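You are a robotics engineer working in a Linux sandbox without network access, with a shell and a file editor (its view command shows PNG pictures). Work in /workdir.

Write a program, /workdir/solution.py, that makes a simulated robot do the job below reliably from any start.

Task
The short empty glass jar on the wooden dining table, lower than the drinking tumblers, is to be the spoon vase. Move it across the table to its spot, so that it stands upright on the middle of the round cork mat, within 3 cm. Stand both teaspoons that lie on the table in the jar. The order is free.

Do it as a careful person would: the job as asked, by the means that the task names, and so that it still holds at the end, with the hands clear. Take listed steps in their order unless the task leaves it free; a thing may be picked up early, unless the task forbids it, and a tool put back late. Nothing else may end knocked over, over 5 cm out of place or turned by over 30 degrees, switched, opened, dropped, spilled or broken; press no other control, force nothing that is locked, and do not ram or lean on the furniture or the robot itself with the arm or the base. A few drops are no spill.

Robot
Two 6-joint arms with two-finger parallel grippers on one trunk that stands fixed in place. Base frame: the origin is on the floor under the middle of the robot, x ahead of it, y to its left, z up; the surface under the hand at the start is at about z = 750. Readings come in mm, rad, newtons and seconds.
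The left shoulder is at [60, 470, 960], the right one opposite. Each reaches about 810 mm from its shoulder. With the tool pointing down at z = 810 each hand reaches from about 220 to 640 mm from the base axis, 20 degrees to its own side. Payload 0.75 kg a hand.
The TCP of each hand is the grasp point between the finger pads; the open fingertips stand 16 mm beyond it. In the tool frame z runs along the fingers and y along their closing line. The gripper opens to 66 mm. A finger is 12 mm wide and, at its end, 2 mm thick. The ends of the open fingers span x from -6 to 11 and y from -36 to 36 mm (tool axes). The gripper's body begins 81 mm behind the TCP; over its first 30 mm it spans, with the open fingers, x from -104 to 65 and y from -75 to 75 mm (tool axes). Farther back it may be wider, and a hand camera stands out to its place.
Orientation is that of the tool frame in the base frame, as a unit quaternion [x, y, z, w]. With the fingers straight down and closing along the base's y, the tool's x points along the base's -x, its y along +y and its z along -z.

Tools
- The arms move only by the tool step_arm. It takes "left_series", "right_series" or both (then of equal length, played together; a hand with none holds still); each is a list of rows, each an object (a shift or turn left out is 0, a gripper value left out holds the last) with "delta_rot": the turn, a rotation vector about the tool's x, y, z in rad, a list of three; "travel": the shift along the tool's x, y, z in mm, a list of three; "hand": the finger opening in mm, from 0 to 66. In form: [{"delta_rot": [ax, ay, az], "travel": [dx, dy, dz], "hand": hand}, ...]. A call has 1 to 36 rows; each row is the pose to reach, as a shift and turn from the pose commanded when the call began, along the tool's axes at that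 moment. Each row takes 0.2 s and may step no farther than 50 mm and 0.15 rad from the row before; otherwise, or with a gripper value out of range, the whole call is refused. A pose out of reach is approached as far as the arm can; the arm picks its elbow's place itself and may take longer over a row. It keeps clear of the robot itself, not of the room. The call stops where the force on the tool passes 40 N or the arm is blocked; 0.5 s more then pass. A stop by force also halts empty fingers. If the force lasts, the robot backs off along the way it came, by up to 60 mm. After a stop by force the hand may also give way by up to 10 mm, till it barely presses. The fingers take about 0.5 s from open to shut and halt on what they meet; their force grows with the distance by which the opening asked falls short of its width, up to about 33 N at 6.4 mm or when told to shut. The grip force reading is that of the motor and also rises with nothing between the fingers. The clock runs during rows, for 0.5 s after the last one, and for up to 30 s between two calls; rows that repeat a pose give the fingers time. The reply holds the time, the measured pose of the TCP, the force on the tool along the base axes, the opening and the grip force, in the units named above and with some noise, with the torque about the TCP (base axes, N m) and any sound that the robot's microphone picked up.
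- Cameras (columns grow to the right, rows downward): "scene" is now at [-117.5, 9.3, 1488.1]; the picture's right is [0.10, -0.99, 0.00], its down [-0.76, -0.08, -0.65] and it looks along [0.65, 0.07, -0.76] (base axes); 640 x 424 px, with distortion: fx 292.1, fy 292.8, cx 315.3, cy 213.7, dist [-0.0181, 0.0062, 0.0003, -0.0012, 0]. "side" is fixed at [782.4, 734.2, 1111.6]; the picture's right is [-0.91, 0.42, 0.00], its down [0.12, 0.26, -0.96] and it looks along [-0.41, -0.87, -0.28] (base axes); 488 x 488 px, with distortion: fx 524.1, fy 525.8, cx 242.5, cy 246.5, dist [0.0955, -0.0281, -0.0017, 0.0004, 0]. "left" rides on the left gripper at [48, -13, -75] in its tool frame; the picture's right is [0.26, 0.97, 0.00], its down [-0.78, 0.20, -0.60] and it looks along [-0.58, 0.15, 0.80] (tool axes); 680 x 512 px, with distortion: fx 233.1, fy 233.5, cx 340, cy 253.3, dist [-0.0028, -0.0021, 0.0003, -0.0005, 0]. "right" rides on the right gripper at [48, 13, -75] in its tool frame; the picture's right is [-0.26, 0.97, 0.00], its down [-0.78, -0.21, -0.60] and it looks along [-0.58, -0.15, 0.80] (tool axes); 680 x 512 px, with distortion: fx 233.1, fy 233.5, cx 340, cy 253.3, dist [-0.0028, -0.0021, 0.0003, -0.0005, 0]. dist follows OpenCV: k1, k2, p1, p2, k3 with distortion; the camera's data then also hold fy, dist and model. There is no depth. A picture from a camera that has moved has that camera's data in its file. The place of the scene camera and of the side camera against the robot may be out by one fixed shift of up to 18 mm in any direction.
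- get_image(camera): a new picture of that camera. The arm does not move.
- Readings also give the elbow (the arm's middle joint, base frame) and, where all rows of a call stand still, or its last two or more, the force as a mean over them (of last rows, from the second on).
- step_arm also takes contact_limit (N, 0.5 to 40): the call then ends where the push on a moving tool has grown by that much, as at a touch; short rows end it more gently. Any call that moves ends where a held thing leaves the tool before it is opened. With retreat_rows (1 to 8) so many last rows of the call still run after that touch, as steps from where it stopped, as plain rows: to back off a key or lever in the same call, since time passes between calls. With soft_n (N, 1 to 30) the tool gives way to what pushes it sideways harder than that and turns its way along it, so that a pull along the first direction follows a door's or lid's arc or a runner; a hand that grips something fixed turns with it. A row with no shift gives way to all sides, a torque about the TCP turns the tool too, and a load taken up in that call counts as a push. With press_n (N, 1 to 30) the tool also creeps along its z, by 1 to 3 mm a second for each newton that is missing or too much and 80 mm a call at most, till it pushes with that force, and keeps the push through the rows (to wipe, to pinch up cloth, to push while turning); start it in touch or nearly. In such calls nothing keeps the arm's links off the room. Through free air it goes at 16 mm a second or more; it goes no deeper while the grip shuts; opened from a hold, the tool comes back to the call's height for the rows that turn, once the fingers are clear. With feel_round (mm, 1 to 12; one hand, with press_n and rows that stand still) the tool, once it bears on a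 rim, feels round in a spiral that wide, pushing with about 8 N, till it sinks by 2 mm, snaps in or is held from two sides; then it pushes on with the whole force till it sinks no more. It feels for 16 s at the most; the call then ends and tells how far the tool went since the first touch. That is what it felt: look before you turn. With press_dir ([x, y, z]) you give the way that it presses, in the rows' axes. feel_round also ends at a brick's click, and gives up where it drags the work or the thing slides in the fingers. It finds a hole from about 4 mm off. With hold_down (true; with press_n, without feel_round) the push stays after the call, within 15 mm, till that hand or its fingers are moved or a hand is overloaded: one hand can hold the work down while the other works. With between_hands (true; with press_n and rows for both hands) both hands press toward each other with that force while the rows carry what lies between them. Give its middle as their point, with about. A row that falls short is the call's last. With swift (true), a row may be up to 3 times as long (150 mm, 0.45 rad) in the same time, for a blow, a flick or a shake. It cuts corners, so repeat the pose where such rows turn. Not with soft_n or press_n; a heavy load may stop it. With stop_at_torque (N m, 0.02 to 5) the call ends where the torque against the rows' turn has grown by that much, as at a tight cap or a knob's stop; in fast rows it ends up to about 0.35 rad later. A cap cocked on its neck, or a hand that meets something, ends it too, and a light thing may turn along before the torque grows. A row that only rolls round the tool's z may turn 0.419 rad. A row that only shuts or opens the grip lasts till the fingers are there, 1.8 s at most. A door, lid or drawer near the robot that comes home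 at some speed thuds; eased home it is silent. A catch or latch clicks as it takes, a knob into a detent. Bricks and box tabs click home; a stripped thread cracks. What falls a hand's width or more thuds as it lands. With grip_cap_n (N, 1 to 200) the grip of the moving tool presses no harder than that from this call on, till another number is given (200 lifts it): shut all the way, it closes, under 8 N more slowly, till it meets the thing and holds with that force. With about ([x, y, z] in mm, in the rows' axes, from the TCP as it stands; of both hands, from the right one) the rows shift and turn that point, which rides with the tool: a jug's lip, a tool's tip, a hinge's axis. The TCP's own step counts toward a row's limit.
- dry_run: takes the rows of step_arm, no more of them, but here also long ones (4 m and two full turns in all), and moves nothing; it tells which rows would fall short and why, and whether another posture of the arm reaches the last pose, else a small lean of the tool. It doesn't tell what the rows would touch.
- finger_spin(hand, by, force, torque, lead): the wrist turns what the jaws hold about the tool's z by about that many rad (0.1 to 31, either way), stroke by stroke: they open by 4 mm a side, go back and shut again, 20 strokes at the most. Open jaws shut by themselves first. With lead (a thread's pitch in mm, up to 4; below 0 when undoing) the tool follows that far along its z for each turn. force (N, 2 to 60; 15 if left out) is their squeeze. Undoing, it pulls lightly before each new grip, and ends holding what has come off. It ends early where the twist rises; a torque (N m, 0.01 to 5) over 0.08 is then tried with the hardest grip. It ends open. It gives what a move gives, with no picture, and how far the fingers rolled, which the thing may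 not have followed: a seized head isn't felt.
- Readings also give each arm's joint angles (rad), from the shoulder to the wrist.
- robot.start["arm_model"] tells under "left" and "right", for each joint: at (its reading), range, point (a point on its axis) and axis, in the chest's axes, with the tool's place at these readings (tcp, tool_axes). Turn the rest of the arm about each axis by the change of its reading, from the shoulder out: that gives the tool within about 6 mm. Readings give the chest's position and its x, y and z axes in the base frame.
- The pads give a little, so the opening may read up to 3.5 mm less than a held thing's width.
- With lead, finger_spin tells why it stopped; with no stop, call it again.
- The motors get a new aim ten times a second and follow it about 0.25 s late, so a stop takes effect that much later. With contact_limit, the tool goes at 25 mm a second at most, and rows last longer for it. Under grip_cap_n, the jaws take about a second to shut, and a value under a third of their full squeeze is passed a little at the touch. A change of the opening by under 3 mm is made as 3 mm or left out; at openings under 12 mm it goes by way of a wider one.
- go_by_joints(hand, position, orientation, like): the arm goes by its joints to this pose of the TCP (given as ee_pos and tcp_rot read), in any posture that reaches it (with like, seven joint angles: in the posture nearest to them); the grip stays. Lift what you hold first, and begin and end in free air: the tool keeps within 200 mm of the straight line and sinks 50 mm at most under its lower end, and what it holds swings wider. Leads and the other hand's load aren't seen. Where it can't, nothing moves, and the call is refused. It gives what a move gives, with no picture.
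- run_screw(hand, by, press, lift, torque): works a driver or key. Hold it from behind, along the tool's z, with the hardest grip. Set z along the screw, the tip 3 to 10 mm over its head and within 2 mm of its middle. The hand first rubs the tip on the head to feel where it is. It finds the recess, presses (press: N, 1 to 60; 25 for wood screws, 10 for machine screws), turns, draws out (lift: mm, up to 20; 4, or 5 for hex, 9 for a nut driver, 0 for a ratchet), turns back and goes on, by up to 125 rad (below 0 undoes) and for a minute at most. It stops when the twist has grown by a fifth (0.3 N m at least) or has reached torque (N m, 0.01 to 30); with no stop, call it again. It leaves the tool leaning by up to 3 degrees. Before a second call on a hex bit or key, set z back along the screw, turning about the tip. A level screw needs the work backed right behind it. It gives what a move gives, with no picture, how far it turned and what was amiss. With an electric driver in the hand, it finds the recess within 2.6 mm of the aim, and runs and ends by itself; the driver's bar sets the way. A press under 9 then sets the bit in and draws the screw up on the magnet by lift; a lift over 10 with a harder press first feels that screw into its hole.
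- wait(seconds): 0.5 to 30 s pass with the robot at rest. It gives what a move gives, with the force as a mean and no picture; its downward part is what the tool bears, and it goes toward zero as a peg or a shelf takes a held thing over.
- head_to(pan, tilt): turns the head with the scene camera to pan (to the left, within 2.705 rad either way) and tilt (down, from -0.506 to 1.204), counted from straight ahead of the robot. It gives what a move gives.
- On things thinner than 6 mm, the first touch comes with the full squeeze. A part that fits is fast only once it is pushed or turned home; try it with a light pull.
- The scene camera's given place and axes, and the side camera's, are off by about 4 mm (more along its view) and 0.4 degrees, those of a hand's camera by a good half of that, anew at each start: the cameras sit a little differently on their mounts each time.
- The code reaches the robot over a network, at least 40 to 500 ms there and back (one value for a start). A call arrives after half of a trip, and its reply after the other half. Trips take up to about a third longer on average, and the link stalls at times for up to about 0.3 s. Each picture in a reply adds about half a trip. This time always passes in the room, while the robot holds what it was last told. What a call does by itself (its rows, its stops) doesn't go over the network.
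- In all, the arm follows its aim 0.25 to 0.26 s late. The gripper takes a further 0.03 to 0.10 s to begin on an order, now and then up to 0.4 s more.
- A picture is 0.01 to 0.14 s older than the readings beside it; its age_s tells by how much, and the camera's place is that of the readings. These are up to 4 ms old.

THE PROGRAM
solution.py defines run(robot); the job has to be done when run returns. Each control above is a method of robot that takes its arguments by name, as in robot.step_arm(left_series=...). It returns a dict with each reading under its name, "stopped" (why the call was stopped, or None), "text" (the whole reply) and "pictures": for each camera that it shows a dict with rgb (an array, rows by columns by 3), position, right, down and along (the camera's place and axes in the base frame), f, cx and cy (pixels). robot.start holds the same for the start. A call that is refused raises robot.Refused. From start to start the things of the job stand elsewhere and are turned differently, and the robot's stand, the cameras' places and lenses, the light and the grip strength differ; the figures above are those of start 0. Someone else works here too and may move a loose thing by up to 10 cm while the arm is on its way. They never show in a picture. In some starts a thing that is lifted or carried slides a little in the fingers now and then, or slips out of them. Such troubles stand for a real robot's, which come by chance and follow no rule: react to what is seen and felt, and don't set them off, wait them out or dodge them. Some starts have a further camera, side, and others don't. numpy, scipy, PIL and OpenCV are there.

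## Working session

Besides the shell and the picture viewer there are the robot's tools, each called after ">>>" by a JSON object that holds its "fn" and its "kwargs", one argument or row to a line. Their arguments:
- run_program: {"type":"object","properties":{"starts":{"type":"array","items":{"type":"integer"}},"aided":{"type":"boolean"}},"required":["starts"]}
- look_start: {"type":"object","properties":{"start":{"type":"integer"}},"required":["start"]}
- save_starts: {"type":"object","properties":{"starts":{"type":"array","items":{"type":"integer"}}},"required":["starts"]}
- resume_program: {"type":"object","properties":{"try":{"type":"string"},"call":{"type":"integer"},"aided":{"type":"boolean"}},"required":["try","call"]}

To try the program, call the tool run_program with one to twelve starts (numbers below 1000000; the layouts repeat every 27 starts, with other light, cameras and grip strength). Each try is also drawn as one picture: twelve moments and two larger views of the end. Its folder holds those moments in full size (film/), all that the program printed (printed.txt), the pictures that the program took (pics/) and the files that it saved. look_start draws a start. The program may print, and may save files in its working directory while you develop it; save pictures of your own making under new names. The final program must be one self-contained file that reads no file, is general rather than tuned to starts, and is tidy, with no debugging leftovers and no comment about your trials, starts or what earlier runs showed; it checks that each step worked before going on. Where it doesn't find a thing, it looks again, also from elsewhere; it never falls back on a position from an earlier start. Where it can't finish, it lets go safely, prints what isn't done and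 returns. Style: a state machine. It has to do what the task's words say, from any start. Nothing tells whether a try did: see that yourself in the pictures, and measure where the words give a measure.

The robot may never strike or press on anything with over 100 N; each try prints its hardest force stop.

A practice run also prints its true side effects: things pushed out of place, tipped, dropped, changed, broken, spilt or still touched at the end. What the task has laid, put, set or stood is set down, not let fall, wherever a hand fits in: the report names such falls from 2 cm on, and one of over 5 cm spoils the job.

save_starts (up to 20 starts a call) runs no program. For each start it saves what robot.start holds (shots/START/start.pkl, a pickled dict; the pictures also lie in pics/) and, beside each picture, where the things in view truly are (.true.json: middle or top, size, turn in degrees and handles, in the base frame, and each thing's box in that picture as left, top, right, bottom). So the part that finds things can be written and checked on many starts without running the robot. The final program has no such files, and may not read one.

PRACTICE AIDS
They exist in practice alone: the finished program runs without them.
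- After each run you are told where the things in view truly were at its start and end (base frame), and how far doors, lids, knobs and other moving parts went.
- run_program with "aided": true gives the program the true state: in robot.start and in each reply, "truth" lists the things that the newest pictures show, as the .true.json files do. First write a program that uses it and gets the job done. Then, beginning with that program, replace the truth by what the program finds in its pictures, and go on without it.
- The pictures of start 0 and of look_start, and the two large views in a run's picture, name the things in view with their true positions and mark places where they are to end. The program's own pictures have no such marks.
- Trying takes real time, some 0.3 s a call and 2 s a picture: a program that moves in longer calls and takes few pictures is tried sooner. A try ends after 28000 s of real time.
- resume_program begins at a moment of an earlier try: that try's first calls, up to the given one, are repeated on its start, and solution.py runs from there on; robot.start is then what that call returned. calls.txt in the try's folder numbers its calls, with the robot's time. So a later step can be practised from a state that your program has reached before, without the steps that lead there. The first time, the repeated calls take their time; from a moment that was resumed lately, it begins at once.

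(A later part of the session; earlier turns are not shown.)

```bash
cd /workdir && wc -l src/*.py dev/*.py && cat src/a_geometry.py src/d_arm.py
```

```text
  223 src/a_geometry.py
  299 src/b_vision.py
   75 src/c_things.py
  174 src/d_arm.py
   81 src/e_plans.py
  469 src/f_job.py
   62 dev/base.py
    2 dev/build.py
   20 dev/cam.py
   11 dev/data.py
   26 dev/errmodel.py
   24 dev/fing.py
   44 dev/fit0.py
   16 dev/kin.py
   10 dev/load.py
   12 dev/mkposes.py
   31 dev/prof.py
    7 dev/refused.py
   45 dev/replay.py
   22 dev/t_crop.py
   13 dev/t_fp.py
   33 dev/t_fric.py
   12 dev/t_mat.py
   20 dev/t_plan.py
   12 dev/t_scene.py
   14 dev/t_sp.py
   15 dev/t_sp2.py
   61 dev/wrap.py
 1833 total
"""Stand the jelly jar on the cork mat, then stand both teaspoons in the jar.

Things are found by matching their known outlines to edges in the pictures. The same
matches feed a Kalman filter that learns how far each hand and camera truly is from its
readings. A state machine moves the things and looks at the result of every step.

Lengths are in mm and angles in rad. A pose is a 4 x 4 matrix in the base frame.
"""

import copy
import itertools

import cv2
import numpy as np
from scipy.spatial.transform import Rotation

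TABLE_Z = 750.0
MAT_RADIUS, MAT_HEIGHT = 74.6, 12.0
JAR_PROFILE = ((30.0, 0.0), (33.3, 4.5), (33.3, 59.0), (28.0, 73.0), (28.0, 88.0))  # radius, z
JAR_RADIUS, JAR_HEIGHT, JAR_FLOOR, JAR_MOUTH = 34.0, 88.0, 5.0, 25.0
SPOON_HALF = 72.0  # a spoon's x runs from its handle's end at -72 to its bowl's tip at 72
WORK_AREA = ((230.0, 830.0), (-620.0, 560.0))
DEG = np.pi / 180
UP = np.array([0.0, 0.0, 1.0])


# ----------------------------------------------------------------------------- geometry

def about_x(angle):
    c, s = np.cos(angle), np.sin(angle)
    return np.array([[1, 0, 0], [0, c, -s], [0, s, c]])


def about_y(angle):
    c, s = np.cos(angle), np.sin(angle)
    return np.array([[c, 0, s], [0, 1, 0], [-s, 0, c]])


def about_z(angle):
    c, s = np.cos(angle), np.sin(angle)
    return np.array([[c, -s, 0], [s, c, 0], [0, 0, 1]])


def rotation(vector):
    return cv2.Rodrigues(np.array(vector, float))[0]


def rotation_vector(matrix):
    return Rotation.from_matrix(matrix).as_rotvec()


def make_pose(position=(0, 0, 0), axes=None):
    pose = np.eye(4)
    pose[:3, 3] = position
    if axes is not None:
        pose[:3, :3] = axes
    return pose


def invert(pose):
    return make_pose(-pose[:3, 3] @ pose[:3, :3], pose[:3, :3].T)


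def carry(pose, points):
    """Points given in the pose's own frame, in the frame that the pose is given in."""
    return np.asarray(points, float) @ pose[:3, :3].T + pose[:3, 3]


def shifted(pose, shift):
    return make_pose(pose[:3, 3] + shift, pose[:3, :3])


def nudged(pose, change):
    """The pose shifted by change[:3] and turned in its place by change[3:]."""
    return make_pose(pose[:3, 3] + change[:3], rotation(change[3:]) @ pose[:3, :3])


def difference(goal, pose):
    """The change that nudges pose onto goal."""
    return np.r_[goal[:3, 3] - pose[:3, 3], rotation_vector(goal[:3, :3] @ pose[:3, :3].T)]


def between(start, goal, mm, rad):
    """Poses from start (left out) to goal, in steps of at most this size."""
    change = difference(goal, start)
    count = 1 + int(max(np.linalg.norm(change[:3]) / mm, np.linalg.norm(change[3:]) / rad))
    return [nudged(start, change * k / count) for k in range(1, count + 1)]


def heading(vector):
    return np.arctan2(vector[1], vector[0])


def level(angle):
    return np.array([np.cos(angle), np.sin(angle), 0.0])


def gap(a, b):
    """The distance between two places as seen from above."""
    return float(np.hypot(a[0] - b[0], a[1] - b[1]))


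def tool_axes(azimuth, tilt):
    """The fingers point along the azimuth, tilt away from straight down, camera below."""
    return about_z(azimuth) @ about_y(np.pi - tilt)


def spread(mm, degrees):
    """Standard deviations of a shift and a turn, as six numbers."""
    return np.r_[np.broadcast_to(mm, 3), np.broadcast_to(degrees, 3) * DEG]


# --------------------------------------------------------------------------- kinematics

UPPER_ARM, ELBOW_SET, FOREARM, HAND = np.hypot(300, 59.5), np.arctan2(59.5, 300), 300.0, 199.7
JOINT_LOW = np.array([-3.054, -1.815, 0.3, -3.054, -1.832, -3.054])
JOINT_HIGH = np.array([3.054, 1.221, 3.106, 3.054, 2.199, 3.054])


class Chain:
    """One arm's six joints: base yaw, shoulder, elbow, forearm roll, wrist pitch, roll."""

    def __init__(self, side):
        self.sign = 1 if side == "right" else -1
        self.shoulder = np.array([60.0, -470.0 * self.sign, 960.0])

    def elbow(self, q):
        slope = q[1] + ELBOW_SET
        return self.shoulder + UPPER_ARM * (np.sin(slope) * level(self.sign * q[0])
                                            + np.cos(slope) * UP)

    def forward(self, q):
        forearm = about_z(self.sign * q[0]) @ about_y(q[1] + q[2])
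        axes = forearm @ about_z(self.sign * q[3]) @ about_y(q[4]) @ about_z(self.sign * q[5])
        return make_pose(self.elbow(q) + FOREARM * forearm[:, 2] + HAND * axes[:, 2], axes)

    def inverse(self, pose):
        """The elbow-up postures that reach the pose, whatever the joints' ranges."""
        wrist = pose[:3, 3] - HAND * pose[:3, 2] - self.shoulder
        reach = np.linalg.norm(wrist)
        if not 50 < reach < UPPER_ARM + FOREARM - 0.1:
            return []
        at_shoulder = np.arccos((UPPER_ARM**2 + reach**2 - FOREARM**2) / (2 * UPPER_ARM * reach))
        at_wrist = np.arccos((FOREARM**2 + reach**2 - UPPER_ARM**2) / (2 * FOREARM * reach))
        slope = np.arccos(wrist[2] / reach)
        upper, lower = slope - at_shoulder - ELBOW_SET, slope + at_wrist
        m = (about_z(heading(wrist)) @ about_y(lower)).T @ pose[:3, :3]
        return [np.array([self.sign * heading(wrist), upper, lower - upper,
                          self.sign * heading(flip * m[:2, 2]),
                          flip * np.arccos(np.clip(m[2, 2], -1, 1)),
                          self.sign * np.arctan2(flip * m[2, 1], -flip * m[2, 0])])
                for flip in (1, -1)]


# ------------------------------------------------------------------------------- belief

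class Belief:
    """A joint Gaussian over named blocks of unknowns."""

    def __init__(self):
        self.slots = {}
        self.mean = np.zeros(0)
        self.cov = np.zeros((0, 0))

    def __getitem__(self, name):
        return self.mean[self.slots[name]]

    def reset(self, name, sigmas):
        if name not in self.slots:
            self.slots[name] = len(self.mean) + np.arange(len(sigmas))
            self.mean = np.pad(self.mean, (0, len(sigmas)))
            self.cov = np.pad(self.cov, (0, len(sigmas)))
        self.fade(name, 0.0, sigmas)

    def fade(self, name, kept, sigmas):
        """Keeps a share of what is known about a block; the rest is drawn anew."""
        slot = self.slots[name]
        self.mean[slot] *= kept
        self.cov[slot] *= kept
        self.cov[:, slot] *= kept
        self.cov[slot, slot] += (1 - kept**2) * np.square(sigmas)

    def at(self, mean):
        other = copy.copy(self)
        other.mean = mean
        return other

    def released(self, name, value, sigmas):
        """A copy in which all that is known of a block is that it lies near value."""
        other = copy.deepcopy(self)
        other.reset(name, sigmas)
        other.mean[other.slots[name]] = value
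        return other

    def adopt(self, other):
        self.mean, self.cov = other.mean, other.cov

    def updated(self, errors, names, sigmas, guess=None, robust=True):
        """Iterated Kalman update towards errors(belief) = 0, which depend on these blocks.

        Gives the new belief, how surprising the errors were, and the sigmas that were used.
        """
        x = self.mean if guess is None else guess
        used = sigmas
        for _ in range(3):
            error = errors(self.at(x))
            slope = np.zeros((len(error), len(x)))
            for i in np.concatenate([self.slots[name] for name in names]):
                step = np.zeros(len(x))
                step[i] = 1e-4
                slope[:, i] = (errors(self.at(x + step)) - error) / 1e-4
            innovation = slope @ (x - self.mean) - error
            for _ in range(3 if robust else 1):
                weight = np.linalg.inv(slope @ self.cov @ slope.T + np.diag(used**2))
                gain = self.cov @ slope.T @ weight
                if robust:
                    left = innovation - slope @ gain @ innovation
                    used = sigmas * np.sqrt(1 + (2 * left / sigmas) ** 2)
            x = self.mean + gain @ innovation
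        result = self.at(x)
        cov = self.cov - gain @ slope @ self.cov
        result.cov = (cov + cov.T) / 2
        return result, float(innovation @ weight @ innovation), used


# --------------------------------------------------------------------------------- arms

JOINT_ERRORS = np.array([0.7, 0.7, 0.7, 2.0, 2.0, 2.0]) * DEG
PLAY = spread(1.5, 0.35)  # what the joints' errors leave unexplained; it changes with posture
FULL_OPENING = 66.0

# Friction keeps a joint's reading off its aim, by at least this much as it rises or falls.
RISING_LAG = np.array([-2.5, 5.0, 1.0, -8.0, -3.5, -4.0]) / 1000
FALLING_LAG = np.array([3.0, 8.0, 12.0, 4.5, 5.5, 4.0]) / 1000
SAG_PER_REACH = np.array([0.0, 0.07, 0.0, 0.0, 0.0, 0.0]) / 1000

# Balls (x, y, z, radius) that cover a finger, with y from its pad, and the rest of the hand.
FINGER_BALLS = np.array([(4, 1, 11, 5), (4, 5, -3, 9), (4, 10, -20, 15), (2, 15, -48, 26)], float)
BODY_BALLS = np.array([(x, y, -98, 22) for x in (-18, 18) for y in (-57, -19, 19, 57)]
                      + [(-76, y, -120, 32) for y in (-10, 10)] + [(48, y, -84, 22) for y in (-10, 10)]
                      + [(-10, 0, -140, 45), (0, 0, -200, 42)], float)
SPOON_BALLS = np.array([(x, 0, 3, 8) for x in range(-64, 30, 22)] + [(45, 0, 3, 15), (62, 0, 3, 11)],
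                       float)
NO_LOAD = np.zeros((0, 4))


class Setback(Exception):
    """A step has not worked."""


class Arm:
    """Moves one hand to true poses, in spite of the joints' errors and friction."""

    def __init__(self, side, robot, belief, on_reply):
        self.side, self.robot, self.belief, self.on_reply = side, robot, belief, on_reply
        self.chain = Chain(side)
        self.q = self.aim = self.opening = None
        self.load = NO_LOAD
        belief.reset(side + " joints", JOINT_ERRORS)
        belief.reset(side + " play", PLAY)
        belief.reset(side + " camera", spread(2.2, 0.3))

    def read(self, reply):
        q = np.delete(reply[self.side + "_joint angles"], 2)
        if self.q is None:
            self.aim = q
        else:
            self.belief.fade(self.side + " play", np.exp(-0.6 * np.linalg.norm(q - self.q)), PLAY)
        self.q, self.opening = q, max(reply[self.side + "_grip_width"], 0.0)

    def unknowns(self):
        return {self.side + " joints", self.side + " play"}

    def tool(self, belief=None, q=None):
        belief = belief or self.belief
        pose = self.chain.forward((self.q if q is None else q) + belief[self.side + " joints"])
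        return nudged(pose, belief[self.side + " play"])

    def postures(self, pose):
        """The joint readings at which the tool truly has this pose."""
        found = self.chain.inverse(nudged(pose, -self.belief[self.side + " play"]))
        return [(q - self.belief[self.side + " joints"] + np.pi) % (2 * np.pi) - np.pi for q in found]

    def courses(self, poses):
        """The ways through these poses that keep off the joints' ends, as (strain, postures).

        A straight wrist is hard to steer, and a straight elbow makes friction read as force.
        """
        for course in map(np.array, zip(*map(self.postures, poses))):
            margin = min((course - JOINT_LOW).min(), (JOINT_HIGH - course).min())
            wrist = np.abs(course[:, 4]).min()
            if margin > 0.07 and wrist > 0.2 and np.abs(np.diff(course, axis=0)).max(initial=0) < 1.5:
                stretch = max(65 * DEG - course[:, 2].min(), 0) / (12 * DEG)
                twist = np.abs(course[:, 3]).max() / (90 * DEG)
                yield 0.1 / margin + 0.15 / wrist**2 + stretch**2 + twist**4, course

    def room(self, q, obstacles, opening, load=NO_LOAD):
        """The least distance of the arm and a load from upright cylinders (x, y, radius, top)."""
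        finger = FINGER_BALLS + (0, opening / 2, 0, 0)
        balls = np.vstack([finger, finger * (1, -1, 1, 1), load, BODY_BALLS])
        tool = self.tool(q=q)
        centres = carry(tool, balls[:, :3])
        centres = np.vstack([centres, np.linspace(centres[-1], self.chain.elbow(q), 5)])
        radii = np.r_[balls[:, 3], np.full(5, 45.0)]
        x, y, radius, top = np.array(obstacles, float).reshape(-1, 4).T[..., None]
        beside = np.hypot(centres[:, 0] - x, centres[:, 1] - y) - radius
        above = centres[:, 2] - top
        away = np.where(np.minimum(beside, above) > 0, np.hypot(beside, above), np.maximum(beside, above))
        return float((away - radii).min(initial=1e3))

    def lag_for(self, lag, start, goal):
        """The lag that the joints will have at goal, coming from start with this lag."""
        falling = FALLING_LAG + SAG_PER_REACH * gap(self.chain.forward(goal) @ (0, 0, -150, 1),
                                                    self.chain.shoulder)
        lag = np.where(goal > start + 0.001, np.minimum(lag, RISING_LAG), lag)
        return np.where(goal < start - 0.001, np.maximum(lag, falling), lag)

    def call(self, control, **arguments):
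        """False if the force reading has ended the call early."""
        try:
            reply = getattr(self.robot, control)(**arguments)
        except self.robot.Refused as refusal:
            raise Setback(f"the {self.side} arm refused a move: {refusal}") from refusal
        self.on_reply(reply)
        if reply["stopped"]:
            self.aim = self.q
            if "force" not in reply["stopped"]:
                raise Setback(f"the {self.side} arm {reply['stopped']}")
        return not reply["stopped"]

    def swing(self, goal):
        """Goes to a posture by the joints, in free air."""
        lag = self.lag_for((RISING_LAG + FALLING_LAG) / 2, self.q, goal)
        stops = np.linspace(self.q, goal, 2 + int(np.abs(goal - self.q).max() / 1.3))[1:-1]
        for q in [*stops[np.abs(stops[:, 4]) > 0.25], goal]:
            aim = np.clip(q - lag, JOINT_LOW, JOINT_HIGH)
            pose = self.chain.forward(aim)
            if not any(self.call("go_by_joints", hand=self.side, position=pose[:3, 3].tolist(),
                                 orientation=Rotation.from_matrix(pose[:3, :3]).as_quat().tolist(),
                                 like=np.insert(aim, 2, 0.0).tolist()) for _ in range(2)):
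                raise Setback(f"the {self.side} arm is held up")
            self.aim = aim

    def move(self, goal, step=15.0):
        """Goes to a pose on a straight line, step mm to a row."""
        if not any(self.try_move(goal, step) for _ in range(3)):
            raise Setback(f"the {self.side} hand is held up")

    def try_move(self, goal, step):
        q, lag, aims = self.q, self.q - self.aim, [self.chain.forward(self.aim)]
        for pose in between(self.tool(), goal, step, 0.08):
            postures = self.postures(pose)
            if not postures:
                raise Setback(f"the {self.side} arm cannot reach that far")
            posture = min(postures, key=lambda other: np.abs(other - q).max())
            lag = self.lag_for(lag, q, posture)
            q = np.where(np.abs(posture - q) > 0.001, posture, q)
            aims += between(aims[-1], self.chain.forward(q - lag), 30.0, 0.12)
        for first in range(0, len(aims) - 1, 35):
            rows = [{"travel": row[:3, 3].tolist(), "delta_rot": rotation_vector(row[:3, :3]).tolist()}
                    for row in invert(aims[first]) @ np.array(aims[first + 1:first + 36])]
            if not self.call("step_arm", **{self.side + "_series": rows + rows[-1:]}):
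                return False
        self.aim = q - lag
        return True

    def withdraw(self, shift):
        """Shifts the hand, and draws it towards the shoulder as far as its reach demands."""
        pose = self.tool()
        inward = level(heading(self.chain.shoulder - pose[:3, 3]))
        goals = [shifted(pose, shift + back * inward) for back in range(0, 200, 10)]
        self.move(next((goal for goal in goals if any(q[2] > 30 * DEG for q in self.postures(goal))), pose))

    def miss(self, goal):
        return goal[:3, 3] - self.tool()[:3, 3]

    def settle(self, goal, tolerance=1.5, step=15.0):
        for _ in range(4):
            self.move(goal, step=step)
            if np.linalg.norm(self.miss(goal)) < tolerance:
                return

    def touch_down(self, goal, beyond):
        """Lowers the hand towards goal, and at most beyond mm farther, until it is borne."""
        for _ in range(20):
            height = self.tool()[2, 3]
            if height < goal[2, 3] - beyond:
                break
            self.move(shifted(goal, (height - 4 - goal[2, 3]) * UP))
            if self.tool()[2, 3] > height - 1.2 and height < goal[2, 3] + beyond:
                return True
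        return False

    def grip(self, opening):
        rows = {self.side + "_series": [{"hand": opening}] * 3}
        if not any(self.call("step_arm", **rows) for _ in range(3)):
            raise Setback(f"the {self.side} fingers are held up")
```

```bash
cd /workdir && cat src/f_job.py
```

```text
# ---------------------------------------------------------------------------------- job

TABLE = (500.0, 0.0, 5000.0, TABLE_Z + 22)  # with the flat things on it
LOOSE_UPRIGHT = spread((40, 40, 0.4), (0.3, 0.3, 0))
LOOSE_LYING = spread((40, 40, 0.4), (0.5, 0.3, 30))
LOOSE_PROPPED = spread((40, 40, 7), (8, 6, 30))
LOOSE_IN_HAND = spread((10, 1.5, 14), (8, 15, 3))
MOST_SETBACKS = 3


class Job:
    """A state machine: each state is a method that returns the next one."""

    def __init__(self, robot):
        self.robot = robot
        self.belief = Belief()
        self.belief.reset("scene camera", spread(9, 0.45))
        self.arms = {side: Arm(side, robot, self.belief, self.read) for side in ("left", "right")}
        self.read(robot.start)
        self.mat, self.jar, self.spoon = Thing("mat", MAT), Thing("jar", JAR), Thing("spoon", SPOON)
        self.bystanders = []  # upright cylinders: x, y, radius, top
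        self.doubted = []  # (thing, place) where a closer look showed no such thing
        self.calibrated = self.jar_placed = False
        self.standing = 0
        self.worker = self.held = self.picked_at = self.plan = None
        self.giving_up = False

    def run(self):
        state, setbacks = self.survey, 0
        while state:
            try:
                state = state()
            except Setback as setback:
                print(f"Setback: {setback}.")
                setbacks += 1
                state = self.let_go if setbacks < MOST_SETBACKS + 2 else None
                self.giving_up = setbacks >= MOST_SETBACKS
        undone = ["the jar is not on the middle of the mat"] * (not self.jar_placed) \
            + [f"{2 - self.standing} of the teaspoons not seen in the jar"] * (self.standing < 2)
        print("Not done: " + "; ".join(undone) if undone else "The jar is on the mat, with both teaspoons.")

    # ---- seeing

    def read(self, reply):
        for arm in self.arms.values():
            arm.read(reply)

    def picture(self, camera):
        return self.robot.get_image(camera=camera)["pictures"][camera]

    def view(self, camera):
        return View(self.picture(camera), self.arms, camera)

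    def place(self, thing):
        return thing.pose(self.belief)[:3, 3]

    def floor(self, x, y):
        middle = self.place(self.mat)
        return TABLE_Z + MAT_HEIGHT * (np.hypot(x - middle[0], y - middle[1]) < MAT_RADIUS - 15)

    def candidates(self, view, shape, area, count):
        return search(view, self.belief, shape, area, count, bare_table if shape is MAT else self.floor)

    def looseness(self, thing, pose):
        if thing is not self.spoon:
            return LOOSE_UPRIGHT
        ends = carry(pose, [(x, 0, 0) for x in (-SPOON_HALF, 0, SPOON_HALF)])
        on_mat = min(gap(end, self.place(self.mat)) for end in ends) < MAT_RADIUS
        return LOOSE_PROPPED if on_mat else LOOSE_LYING

    def spot(self, view, thing, area, least=0.45):
        """Looks for a resting thing in an area of a view, and measures it. True if it is there."""
        found = []
        for score, pose in self.candidates(view, thing.shape, area, 3):
            doubts = sum(other is thing and gap(place, pose[:, 3]) < 50 for other, place in self.doubted)
            found.append((score - 0.12 * doubts * (not view.arm), score, pose))
        for merit, score, pose in sorted(found, key=lambda entry: -entry[0]):
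            if merit < least or (thing is self.jar and self.has_rival(view, pose, score)):
                continue
            if thing.origin is None:
                thing.put(self.belief, pose, 10 * self.looseness(thing, pose) * (1, 1, 0.1, 0.1, 0.1, 1))
            if track(self.belief, view, thing, pose, self.looseness(thing, pose)):
                return True
        return False

    def has_rival(self, view, pose, score):
        """Whether what looks like the jar looks more like a shaker or a tumbler."""
        return any(self.candidates(view, shape, around(pose[:, 3], 20), 1)[0][0] > score + 0.05
                   for shape in (SHAKER, TUMBLER))

    def confirm(self, view, thing, radius):
        """Measures a thing again, and tells how far it is from where it was thought to be."""
        before = thing.pose(self.belief)
        if not self.spot(view, thing, around(before[:, 3], radius)):
            if radius > 50:
                self.doubted.append((thing, before[:3, 3]))
            raise Setback(f"the {thing.name} does not show where it was")
        change = difference(thing.pose(self.belief), before)
        return np.linalg.norm(change[:3]) + SPOON_HALF * abs(change[5])

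    def find(self, thing, scene):
        """Finds a thing in the scene picture or, failing that, with the hands' cameras."""
        if thing.origin is not None and self.spot(scene, thing, around(self.place(thing), 20)):
            return
        if self.spot(scene, thing, WORK_AREA):
            return
        for x, y in ((480, 0), (420, -280), (420, 280), (620, -300), (620, 300), (620, 0)):
            target = np.array([x, y, TABLE_Z])
            arm = self.arms["left" if y > 0 else "right"]
            self.look_at(arm, target, 380, 15 * DEG)
            seen = self.spot(self.view(arm.side), thing, around(target, 220), least=0.55)
            self.park(arm)
            if seen:
                return
        raise Setback(f"no {thing.name} is to be seen")

    def note_bystanders(self, view, area):
        """Adds the tall things that a view shows, or puts them right."""
        for shape in (SHAKER, TUMBLER):
            for score, pose in self.candidates(view, shape, area, 3):
                if score > 0.5 and gap(pose[:, 3], self.place(self.jar)) > 45:
                    self.bystanders = [old for old in self.bystanders if gap(old, pose[:, 3]) > 25]
                    self.bystanders.append((*pose[:2, 3], shape.radius.max() + 2, TABLE_Z + shape.z[-1] + 8))

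    def measure_mount(self, view):
        def relative(state):
            return invert(view.pose(state)) @ view.arm.tool(state)

        match = Match(view, Fingertips(view.arm.opening), relative(self.belief), relative,
                      {view.name + " camera"}, self.belief, reaches=(12, 5, 2))
        if match.good():
            self.belief.adopt(match.belief)

    def measure_mat(self, view):
        """Measures the mat with a camera so far out that the table seems higher or lower."""
        area = around(self.place(self.mat), 110)
        found = [search(view, self.belief, MAT, area, 1, lambda x, y, rise=rise: bare_table(x, y) + rise)[0]
                 for rise in range(-48, 49, 12)]
        _, shown = max(found, key=lambda entry: entry[0])
        if not track(self.belief, view, self.mat, make_pose((*shown[:2, 3], TABLE_Z)), LOOSE_UPRIGHT, shown=shown):
            self.doubted.append((self.mat, self.place(self.mat)))
            raise Setback("the mat does not show where it was")

    def measure_held_spoon(self, view):
        held = self.spoon.own_pose(self.belief)
        pivot = carry(held, HANDLE_GRIP)
        poses = np.array([make_pose(pivot + (slide, 0, depth), about_y(turn) @ about_z(swing) @ held[:3, :3])
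                          @ make_pose(-HANDLE_GRIP)
                          for turn in np.arange(-36, 37, 2) * DEG for swing in np.arange(-6, 7, 2) * DEG
                          for slide in range(-12, 19, 3) for depth in (-3, 0, 3)])
        tool = self.spoon.holder.tool()
        scores = view.scores(HELD_SPOON, invert(view.pose(self.belief)) @ tool @ poses, 3.0)
        return scores.max() > 0.4 and track(self.belief, view, self.spoon, poses[np.argmax(scores)],
                                            LOOSE_IN_HAND, HELD_SPOON)

    # ---- moving

    def other(self, arm):
        return self.arms["left" if arm.side == "right" else "right"]

    def obstacles(self, table=True, jar=True):
        """What each arm has to keep off."""
        fixed = self.bystanders + [TABLE] * table
        if jar and self.jar.origin is not None and not self.jar.holder:
            x, y, z = self.place(self.jar)
            fixed.append((x, y, JAR_RADIUS, z + JAR_HEIGHT))
            fixed += [(x, y, 60, z + 2 * SPOON_HALF)] * (jar is True and self.standing > 0)
        hands = {arm: carry(arm.tool(), [(-10, 0, -80), (0, 0, -200)]) for arm in self.arms.values()}
        return {arm: fixed + [(x, y, radius, 2000.0) for (x, y, _), radius
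                              in zip(hands[self.other(arm)], (110, 60))] for arm in hands}

    def travel(self, arm, goal):
        """Swings an arm to a posture, by way of raised ones where the direct way lacks room."""
        obstacles = self.obstacles()[arm]

        def raised(q):
            pose = arm.tool(q=q)
            inward = level(heading(arm.chain.shoulder - pose[:3, 3]))
            yield []
            for lift, back in ((70, 0), (140, 0), (120, 70), (220, 120)):
                for _, course in arm.courses([pose, shifted(pose, lift * UP + back * inward)]):
                    if np.abs(course[0] - q).max() < 0.1:
                        yield [course[1]]

        def merit(route):
            postures = [q for a, b in zip([arm.q] + route, route)
                        for q in np.linspace(a, b, 3 + int(np.abs(b - a).max() / 0.15))[1:-1]]
            rooms = [arm.room(q, obstacles, arm.opening, arm.load) for q in postures]
            return min(*rooms, 45) - 3 * len(route)

        routes = [[goal]]
        if merit([goal]) < 42:
            routes = [up + down + [goal] for up in raised(arm.q) for down in raised(goal)]
        for q in max(routes, key=merit):
            arm.swing(q)

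    def park(self, arm):
        pose = make_pose((250, -660 * arm.chain.sign, 1000), tool_axes(-0.6 * arm.chain.sign, 0))
        goal = min(arm.courses([pose]), key=lambda entry: entry[0])[1][0]
        if np.abs(goal - arm.q).max() > 0.15:
            self.travel(arm, goal)

    def look_at(self, arm, target, distance, tilt, azimuth=None):
        """Points a hand's camera at target, from about this direction."""
        if azimuth is None:
            azimuth = heading(target - arm.chain.shoulder)
        options = [(arm, (turn / 0.3) ** 2 + ((slope - tilt) / 0.2) ** 2, None,
                    [outlook(target, tool_axes(azimuth + turn, slope), distance)])
                   for turn in np.arange(-60, 61, 10) * DEG for slope in np.arange(0, 71, 10) * DEG]
        self.travel(arm, Plan(options, self.obstacles(), "a place to look from").start)

    def plan_jar(self):
        start, goal = self.place(self.jar), self.place(self.mat) + MAT_HEIGHT * UP
        route = [np.r_[place[:2], TABLE_Z + CARRY_HEIGHT] for place in jar_route(start, goal, self.bystanders)]

        def option(arm, tilt, first, last):
            azimuths = [heading(place - arm.chain.shoulder) + turn
                        for place, turn in zip(route, (first, (first + last) / 2, last))]
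            grip, down = neck_grip(start, azimuths[0], tilt), neck_grip(goal, azimuths[2], tilt)
            carried = [neck_grip(place, azimuth, tilt) for place, azimuth in zip(route, azimuths)]
            way = [pose for a, b in zip(carried, carried[1:]) for pose in between(a, b, 70, 1)]
            poses = [outlook(start + 50 * UP, grip[:3, :3], 260), backed(grip, 25, 15), grip, *way,
                     down, backed(down, 60, 50)]
            return arm, ((tilt - 30 * DEG) / 0.3) ** 2 + first**2 + last**2, (tilt, azimuths, route), poses

        return Plan(itertools.starmap(option, itertools.product(
            self.arms.values(), np.arange(10, 74, 7) * DEG, np.arange(-75, 76, 15) * DEG,
            np.arange(-30, 31, 30) * DEG)), self.obstacles(table=False, jar=False), "the jar")

    def plan_spoon(self):
        spoon = self.spoon.pose(self.belief)

        def option(arm, lean, skew):
            grip = handle_grip(spoon, lean, skew)
            poses = [outlook(spoon[:3, 3], grip[:3, :3], 260), shifted(grip, 30 * UP), grip,
                     shifted(grip, 70 * UP)]
            return arm, ((lean - 8 * DEG) / 0.2) ** 2 + (skew / 0.08) ** 2, (lean, skew), poses

        return Plan(itertools.starmap(option, itertools.product(
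            self.arms.values(), np.arange(-40, 37, 4) * DEG, np.arange(-32, 33, 4) * DEG)),
            self.obstacles(table=False), "the spoon", SPOON_OPENING)

    def plan_way_in(self):
        arm, jar = self.worker, self.place(self.jar)

        def option(turn, incline):
            azimuth = heading(jar - arm.chain.shoulder) + turn
            poses = way_in(jar, self.spoon.own_pose(self.belief), azimuth, incline)
            cost = (turn / 0.6) ** 2 + ((incline - 12 * DEG) / 0.08) ** 2
            return arm, cost, (azimuth, incline), poses + [backed(poses[-1], 70, 25)]

        return Plan(itertools.starmap(option, itertools.product(
            np.arange(-60, 61, 6) * DEG, np.arange(4, 21, 4) * DEG)),
            self.obstacles(jar=False), "the jar's mouth", SPOON_OPENING)

    def take(self, thing, in_hand, sigmas, widths):
        """Shuts the fingers on a thing and checks that they hold it."""
        arm = self.worker
        arm.grip(0.0)
        if not widths[0] < arm.opening < widths[1]:
            raise Setback(f"the fingers shut to {arm.opening:.0f} mm, not on the {thing.name}")
        self.held, self.picked_at = thing, (arm.tool(), arm.q)
        thing.put(self.belief, in_hand, sigmas, arm)

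    def check_hold(self):
        if self.worker.opening < 4:
            raise Setback(f"the {self.held.name} has slipped out of the fingers")

    def release(self):
        """Opens the fingers and draws the hand back."""
        arm, thing = self.worker, self.held
        if thing is self.jar:
            x, y, _ = self.place(thing)
            thing.put(self.belief, make_pose((x, y, self.floor(x, y))), LOOSE_UPRIGHT * (0.1, 0.1, 1, 1, 1, 1))
        elif thing:
            thing.origin = thing.holder = None
        self.held, arm.load = None, NO_LOAD
        arm.grip(FULL_OPENING if arm.opening > 30 else SPOON_OPENING)
        pose = arm.tool()
        arm.settle(backed(pose, 25, 8), tolerance=20)
        arm.withdraw(32 * UP - 45 * pose[:3, 2])
        self.worker = None

    # ---- states

    def survey(self):
        for arm in sorted(self.arms.values(), key=lambda arm: arm.chain.sign * arm.tool()[1, 3]):
            self.park(arm)
        self.read(self.robot.head_to(pan=0.0, tilt=0.85))
        scene = self.view("scene")
        self.find(self.mat, scene)
        if not self.calibrated:
            return self.calibrate
        self.find(self.jar, scene)
        if not self.jar_placed:
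            self.bystanders = []
            self.note_bystanders(scene, ((230, 950), WORK_AREA[1]))
        self.jar_placed = gap(self.place(self.jar), self.place(self.mat)) < 20
        if not self.jar_placed:
            return self.approach_jar
        if self.standing == 2:
            return None
        self.find(self.spoon, scene)
        return self.approach_spoon

    def calibrate(self):
        """Each hand looks at its fingertips and at the mat, to learn its errors."""
        for arm in self.arms.values():
            arm.grip(FULL_OPENING)
            radial = heading(self.place(self.mat) - arm.chain.shoulder)
            for distance, tilt, turn in ((330, 10, 0), (280, 45, 30), (280, 45, -30)):
                self.look_at(arm, self.place(self.mat), distance, tilt * DEG, radial + turn * DEG)
                picture = self.picture(arm.side)
                self.measure_mount(View(picture, self.arms, arm.side, fingers_hide=False))
                self.measure_mat(View(picture, self.arms, arm.side))
            self.park(arm)
        self.calibrated = True
        return self.survey

    def approach_jar(self):
        plan = self.plan_jar()
        self.travel(plan.arm, plan.start)
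        plan.arm.grip(FULL_OPENING)
        view = self.view(plan.arm.side)
        self.confirm(view, self.jar, 130)
        self.note_bystanders(view, around(self.place(self.jar), 160))
        self.plan = self.plan_jar()
        if self.plan.arm is not plan.arm:
            self.park(plan.arm)
        if np.abs(self.plan.start - self.plan.arm.q).max() > 0.12:
            self.travel(self.plan.arm, self.plan.start)
        return self.grip_jar

    def grip_jar(self):
        arm = self.worker = self.plan.arm
        tilt, azimuths, _ = self.plan.settings

        def grip():
            return neck_grip(self.place(self.jar), azimuths[0], tilt)

        for back, up in ((65, 25), (25, 15), (18, 11)):
            arm.settle(backed(grip(), back, up), tolerance=back / 8)
            if self.confirm(self.view(arm.side), self.jar, 25) > 12:
                raise Setback("the jar has moved")
        arm.settle(backed(grip(), 10, 6), tolerance=2, step=6)
        arm.settle(grip(), step=6)
        if np.linalg.norm(arm.miss(grip())) > 4:
            raise Setback("the fingers do not get round the jar's neck")
        in_hand = invert(arm.tool()) @ self.jar.pose(self.belief)
        in_hand[1, 3] = 0
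        self.take(self.jar, in_hand, spread((3, 1, 3), (2, 3, 0)), (48, 61))
        return self.carry_jar

    def carry_jar(self):
        arm = self.worker
        tilt, azimuths, route = self.plan.settings
        for place, azimuth in zip(route, azimuths):
            arm.settle(neck_grip(place, azimuth, tilt), tolerance=6)
            self.check_hold()
        return self.set_jar

    def set_jar(self):
        arm = self.worker
        tilt, azimuths, _ = self.plan.settings
        down = neck_grip(self.place(self.mat) + MAT_HEIGHT * UP, azimuths[-1], tilt)
        arm.settle(shifted(down, 12 * UP), tolerance=4)
        arm.touch_down(down, 14)
        self.release()
        self.look_at(arm, self.place(self.mat) + 40 * UP, 300, 30 * DEG)
        view = self.view(arm.side)
        self.confirm(view, self.mat, 120)
        self.confirm(view, self.jar, 40)
        return self.survey

    def approach_spoon(self):
        plan = self.plan_spoon()
        self.travel(plan.arm, plan.start)
        plan.arm.grip(FULL_OPENING)
        moved = self.confirm(self.view(plan.arm.side), self.spoon, 130)
        self.plan = self.plan_spoon()
        if self.plan.arm is not plan.arm:
            self.park(plan.arm)
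        if moved > 40 or np.abs(self.plan.start - self.plan.arm.q).max() > 0.3:
            self.travel(self.plan.arm, self.plan.start)
            self.confirm(self.view(self.plan.arm.side), self.spoon, 40)
        return self.grip_spoon

    def grip_spoon(self):
        arm = self.worker = self.plan.arm
        lean, skew = self.plan.settings

        def grip():
            return handle_grip(self.spoon.pose(self.belief), lean, skew)

        arm.grip(SPOON_OPENING)
        for up in (60, 24):
            arm.settle(shifted(grip(), up * UP), tolerance=up / 8)
            pose = self.spoon.pose(self.belief)
            if not track(self.belief, self.view(arm.side), self.spoon, pose, spread((4, 8, 1), (1, 1, 4))):
                raise Setback("the spoon has moved")
        arm.settle(shifted(grip(), 8 * UP), tolerance=3, step=8)
        arm.touch_down(grip(), 14)
        spoon = self.spoon.pose(self.belief)
        in_hand = invert(handle_grip(spoon, lean, 0)) @ make_pose(spoon[:3, 3], about_z(heading(spoon[:, 0])))
        self.take(self.spoon, in_hand, spread((3, 1, 4), (4, 4, 1.5)), (7, 19))
        arm.load = np.c_[carry(in_hand, SPOON_BALLS[:, :3]), SPOON_BALLS[:, 3]]
        arm.withdraw(70 * UP)
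        self.check_hold()
        return self.carry_spoon

    def carry_spoon(self):
        arm, watcher = self.worker, self.other(self.worker)
        watcher.grip(FULL_OPENING)
        self.look_at(watcher, self.place(self.jar) + 100 * UP, 300, 50 * DEG, watcher.chain.sign * 90 * DEG)
        self.confirm(self.view(watcher.side), self.jar, 40)
        self.plan = self.plan_way_in()
        self.travel(arm, self.plan.start)
        self.check_hold()
        return self.stand_spoon

    def stand_spoon(self):
        arm, watcher = self.worker, self.other(self.worker)

        def way():
            return way_in(self.place(self.jar), self.spoon.own_pose(self.belief), *self.plan.settings)

        for stage in (0, 1):
            arm.settle(way()[stage], tolerance=4)
            view = self.view(watcher.side)
            self.confirm(view, self.jar, 15)
            if not self.measure_held_spoon(view):
                raise Setback("the spoon does not show in the fingers")
        arm.settle(way()[1], tolerance=2.5)
        arm.settle(way()[2], tolerance=4, step=8)
        self.view(watcher.side)
        arm.move(way()[3], step=8)
        self.view(watcher.side)
        self.check_hold()
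        self.release()
        self.view(watcher.side)
        self.standing += 1
        self.look_at(arm, self.place(self.jar) + 80 * UP, 300, 50 * DEG)
        self.view(arm.side)
        return self.survey

    def let_go(self):
        """After a setback: puts down what is held where it came from, and frees the hand."""
        arm = self.worker
        if arm:
            self.read(self.robot.wait(seconds=1.0))
            if self.held and arm.opening > 4:
                pose, q = self.picked_at
                if self.held is self.spoon:
                    if gap(self.place(self.spoon), self.place(self.jar)) < 60:
                        arm.withdraw(100 * UP)
                    self.travel(arm, min(arm.postures(shifted(pose, 70 * UP)), key=lambda other: np.abs(other - q).max()))
                    arm.settle(shifted(pose, 20 * UP), tolerance=5)
                    arm.touch_down(pose, 20)
                else:
                    x, y, z = self.place(self.jar)
                    arm.touch_down(shifted(arm.tool(), (self.floor(x, y) - z) * UP), 14)
            self.release()
        return None if self.giving_up else self.survey


def run(robot):
    Job(robot).run()
```

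```bash
cd /workdir && cat src/e_plans.py src/c_things.py
```

```text
# -------------------------------------------------------------------------------- plans

CAMERA, SIGHT = np.array([48.0, 0, -75]), np.array([-0.12, 0, 0.99])  # the view past the fingers
TIP, TIP_HALF = np.array([4.2, 0, 16]), 4.9  # the middle and half the length of a fingertip's edge
NECK_FOOT = 74.5  # the fingers keep above the jar's shoulder
CARRY_HEIGHT = 32.0
HANDLE_GRIP = np.array([-52.0, 0, 0])
SPOON_OPENING = 40.0
SPOON_TIP = np.array([SPOON_HALF, 0, 3.5])
# The way of a spoon's tip into the jar: (past the jar's axis, above its foot). It ends on the
# near side of the floor, which leaves room for another spoon to lean across the middle.
WAY_IN = ((-8, JAR_HEIGHT + 40), (-8, JAR_HEIGHT + 12), (-10, 58), (-17, JAR_FLOOR + 4))


def outlook(target, axes, distance):
    """The tool's pose, with these axes, from which its camera sees target at this distance."""
    return make_pose(target - axes @ (CAMERA + distance * SIGHT), axes)


def backed(pose, back, up):
    return shifted(pose, up * UP - back * pose[:3, 2])


def neck_grip(foot, azimuth, tilt):
    """The tool's pose for holding the jar, which stands at foot, by its neck."""
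    axes = tool_axes(azimuth, tilt)
    tip = foot + NECK_FOOT * UP + np.sin(tilt) * (8 * level(azimuth) + TIP_HALF * UP)
    return make_pose(tip - axes @ TIP, axes)


def handle_grip(spoon, lean, skew):
    """The tool's pose for pinching a lying spoon, with the fingers leaning towards its bowl."""
    axes = tool_axes(heading(spoon[:, 0]) + np.pi + skew, -lean)
    tip = carry(spoon, HANDLE_GRIP) + TIP_HALF * abs(np.sin(lean)) * UP
    return make_pose(tip - axes @ TIP, axes)


def way_in(jar, in_hand, azimuth, incline):
    """The tool's poses for standing the spoon in the jar, its handle leaning off the hand."""
    axes = tool_axes(azimuth, np.pi / 2 - incline) * (1, -1, -1)
    return [make_pose(jar + past * level(azimuth) + height * UP - axes @ SPOON_TIP, axes)
            @ invert(in_hand) for past, height in WAY_IN]


def jar_route(start, goal, obstacles):
    """Places along a short way that keeps the jar clear, with one bend at the most."""
    x, y, radius, _ = np.array(obstacles, float).reshape(-1, 4).T[..., None]

    def places(bend):
        return np.vstack([np.linspace(start, bend, 20), np.linspace(bend, goal, 21)[1:]])

    def cost(bend):
        way = places(bend)
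        room = np.hypot(way[:, 0] - x, way[:, 1] - y) - radius - JAR_RADIUS
        crowding = np.maximum(35 - room, 0).max(1, initial=0) ** 2 + np.sum(np.maximum(15 - room, 0), 1)
        return gap(start, bend) + gap(bend, goal) + 0.3 * abs(gap(start, bend) - gap(bend, goal)) \
            + crowding.sum()

    bends = grid(around((start + goal) / 2, 240), 20, bare_table).reshape(-1, 3)
    return [start, min(bends, key=cost), goal]


class Plan:
    """The best of some options (arm, cost, settings, poses) in reach and with room."""

    def __init__(self, options, obstacles, purpose, opening=FULL_OPENING, whim=lambda: 0.0):
        self.cost = np.inf
        for arm, cost, settings, poses in options:
            for strain, course in arm.courses(poses):
                total = cost + strain + whim() + 0.1 * np.abs(course[0] - arm.q).sum()
                if total >= self.cost:
                    continue
                room = min(arm.room(q, obstacles[arm], opening) for q in course)
                total += (max(30 - room, 0) / 8) ** 2
                if room > -4 and total < self.cost:
                    self.cost, self.arm, self.settings, self.start = total, arm, settings, course[0]
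                    self.room = room
        if self.cost == np.inf:
            raise Setback(f"no hand can get at {purpose}")


# ------------------------------------------------------------------------------- things

class Thing:
    """A thing whose pose is in the belief: in the base frame, or in the tool that holds it."""

    def __init__(self, name, shape):
        self.name, self.shape = name, shape
        self.origin = self.holder = None

    def put(self, belief, pose, sigmas, holder=None):
        self.origin, self.holder = pose, holder
        belief.reset(self.name, sigmas)

    def own_pose(self, belief):
        return nudged(self.origin, belief[self.name])

    def pose(self, belief, readings=None):
        if not self.holder:
            return self.own_pose(belief)
        return self.holder.tool(belief, readings and readings[self.holder]) @ self.own_pose(belief)

    def unknowns(self):
        return {self.name} | (self.holder.unknowns() if self.holder else set())


class Match:
    """A shape's outline drawn onto the edges of a view.

    relative(belief) is the shape's pose in the camera's frame; it shows near the given pose.
    """

    def __init__(self, view, shape, pose, relative, unknowns, prior, reaches=(6, 3, 2)):
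        self.view, self.relative, self.unknowns = view, relative, sorted(unknowns)
        self.belief, self.quality, self.visible = prior, 0.0, 0.0
        for reach in reaches:
            points, pixels, normals, strength = view.edges(shape, pose, reach)
            clear = strength > 0.6
            if clear.sum() < 6:
                return
            self.points, self.pixels, self.normals = points[clear], pixels[clear], normals[clear]
            scale = view.focal[0] / np.linalg.norm(carry(pose, self.points), axis=1)
            noise = np.hypot(0.6, 0.5 * scale)
            self.belief, self.surprise, self.sigmas = prior.updated(
                self.errors, self.unknowns, noise, self.belief.mean)
            pose = relative(self.belief)
        self.visible = np.mean(strength >= 0)
        self.quality = np.sum(np.abs(self.errors(self.belief)) < 1.3 * noise) / np.sum(strength >= 0)

    def errors(self, belief):
        shown = self.view.pixels(carry(self.relative(belief), self.points))
        return np.sum((shown - self.pixels) * self.normals, axis=1)

    def good(self):
        return self.visible > 0.3 and self.quality > 0.6


def track(belief, view, thing, near, looseness, shape=None, shown=None):
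    """Measures a thing that shows near this pose of its own. True if it is clearly there.

    If the view agrees with where the thing was, it teaches the hand's and the camera's
    errors as well. Otherwise the thing has moved, and its old place is forgotten.
    """
    def relative(state):
        return invert(view.pose(state)) @ thing.pose(state, view.readings)

    loose = belief.released(thing.name, difference(near, thing.origin), looseness)
    first = relative(loose) if shown is None else invert(view.pose(belief)) @ shown
    match = Match(view, shape or thing.shape, first, relative, view.unknowns() | thing.unknowns(), loose)
    if match.good():
        unmoved, surprise, _ = belief.updated(match.errors, match.unknowns, match.sigmas,
                                              match.belief.mean, robust=False)
        belief.adopt(unmoved if surprise < match.surprise + 16 else match.belief)
    return match.good()
```

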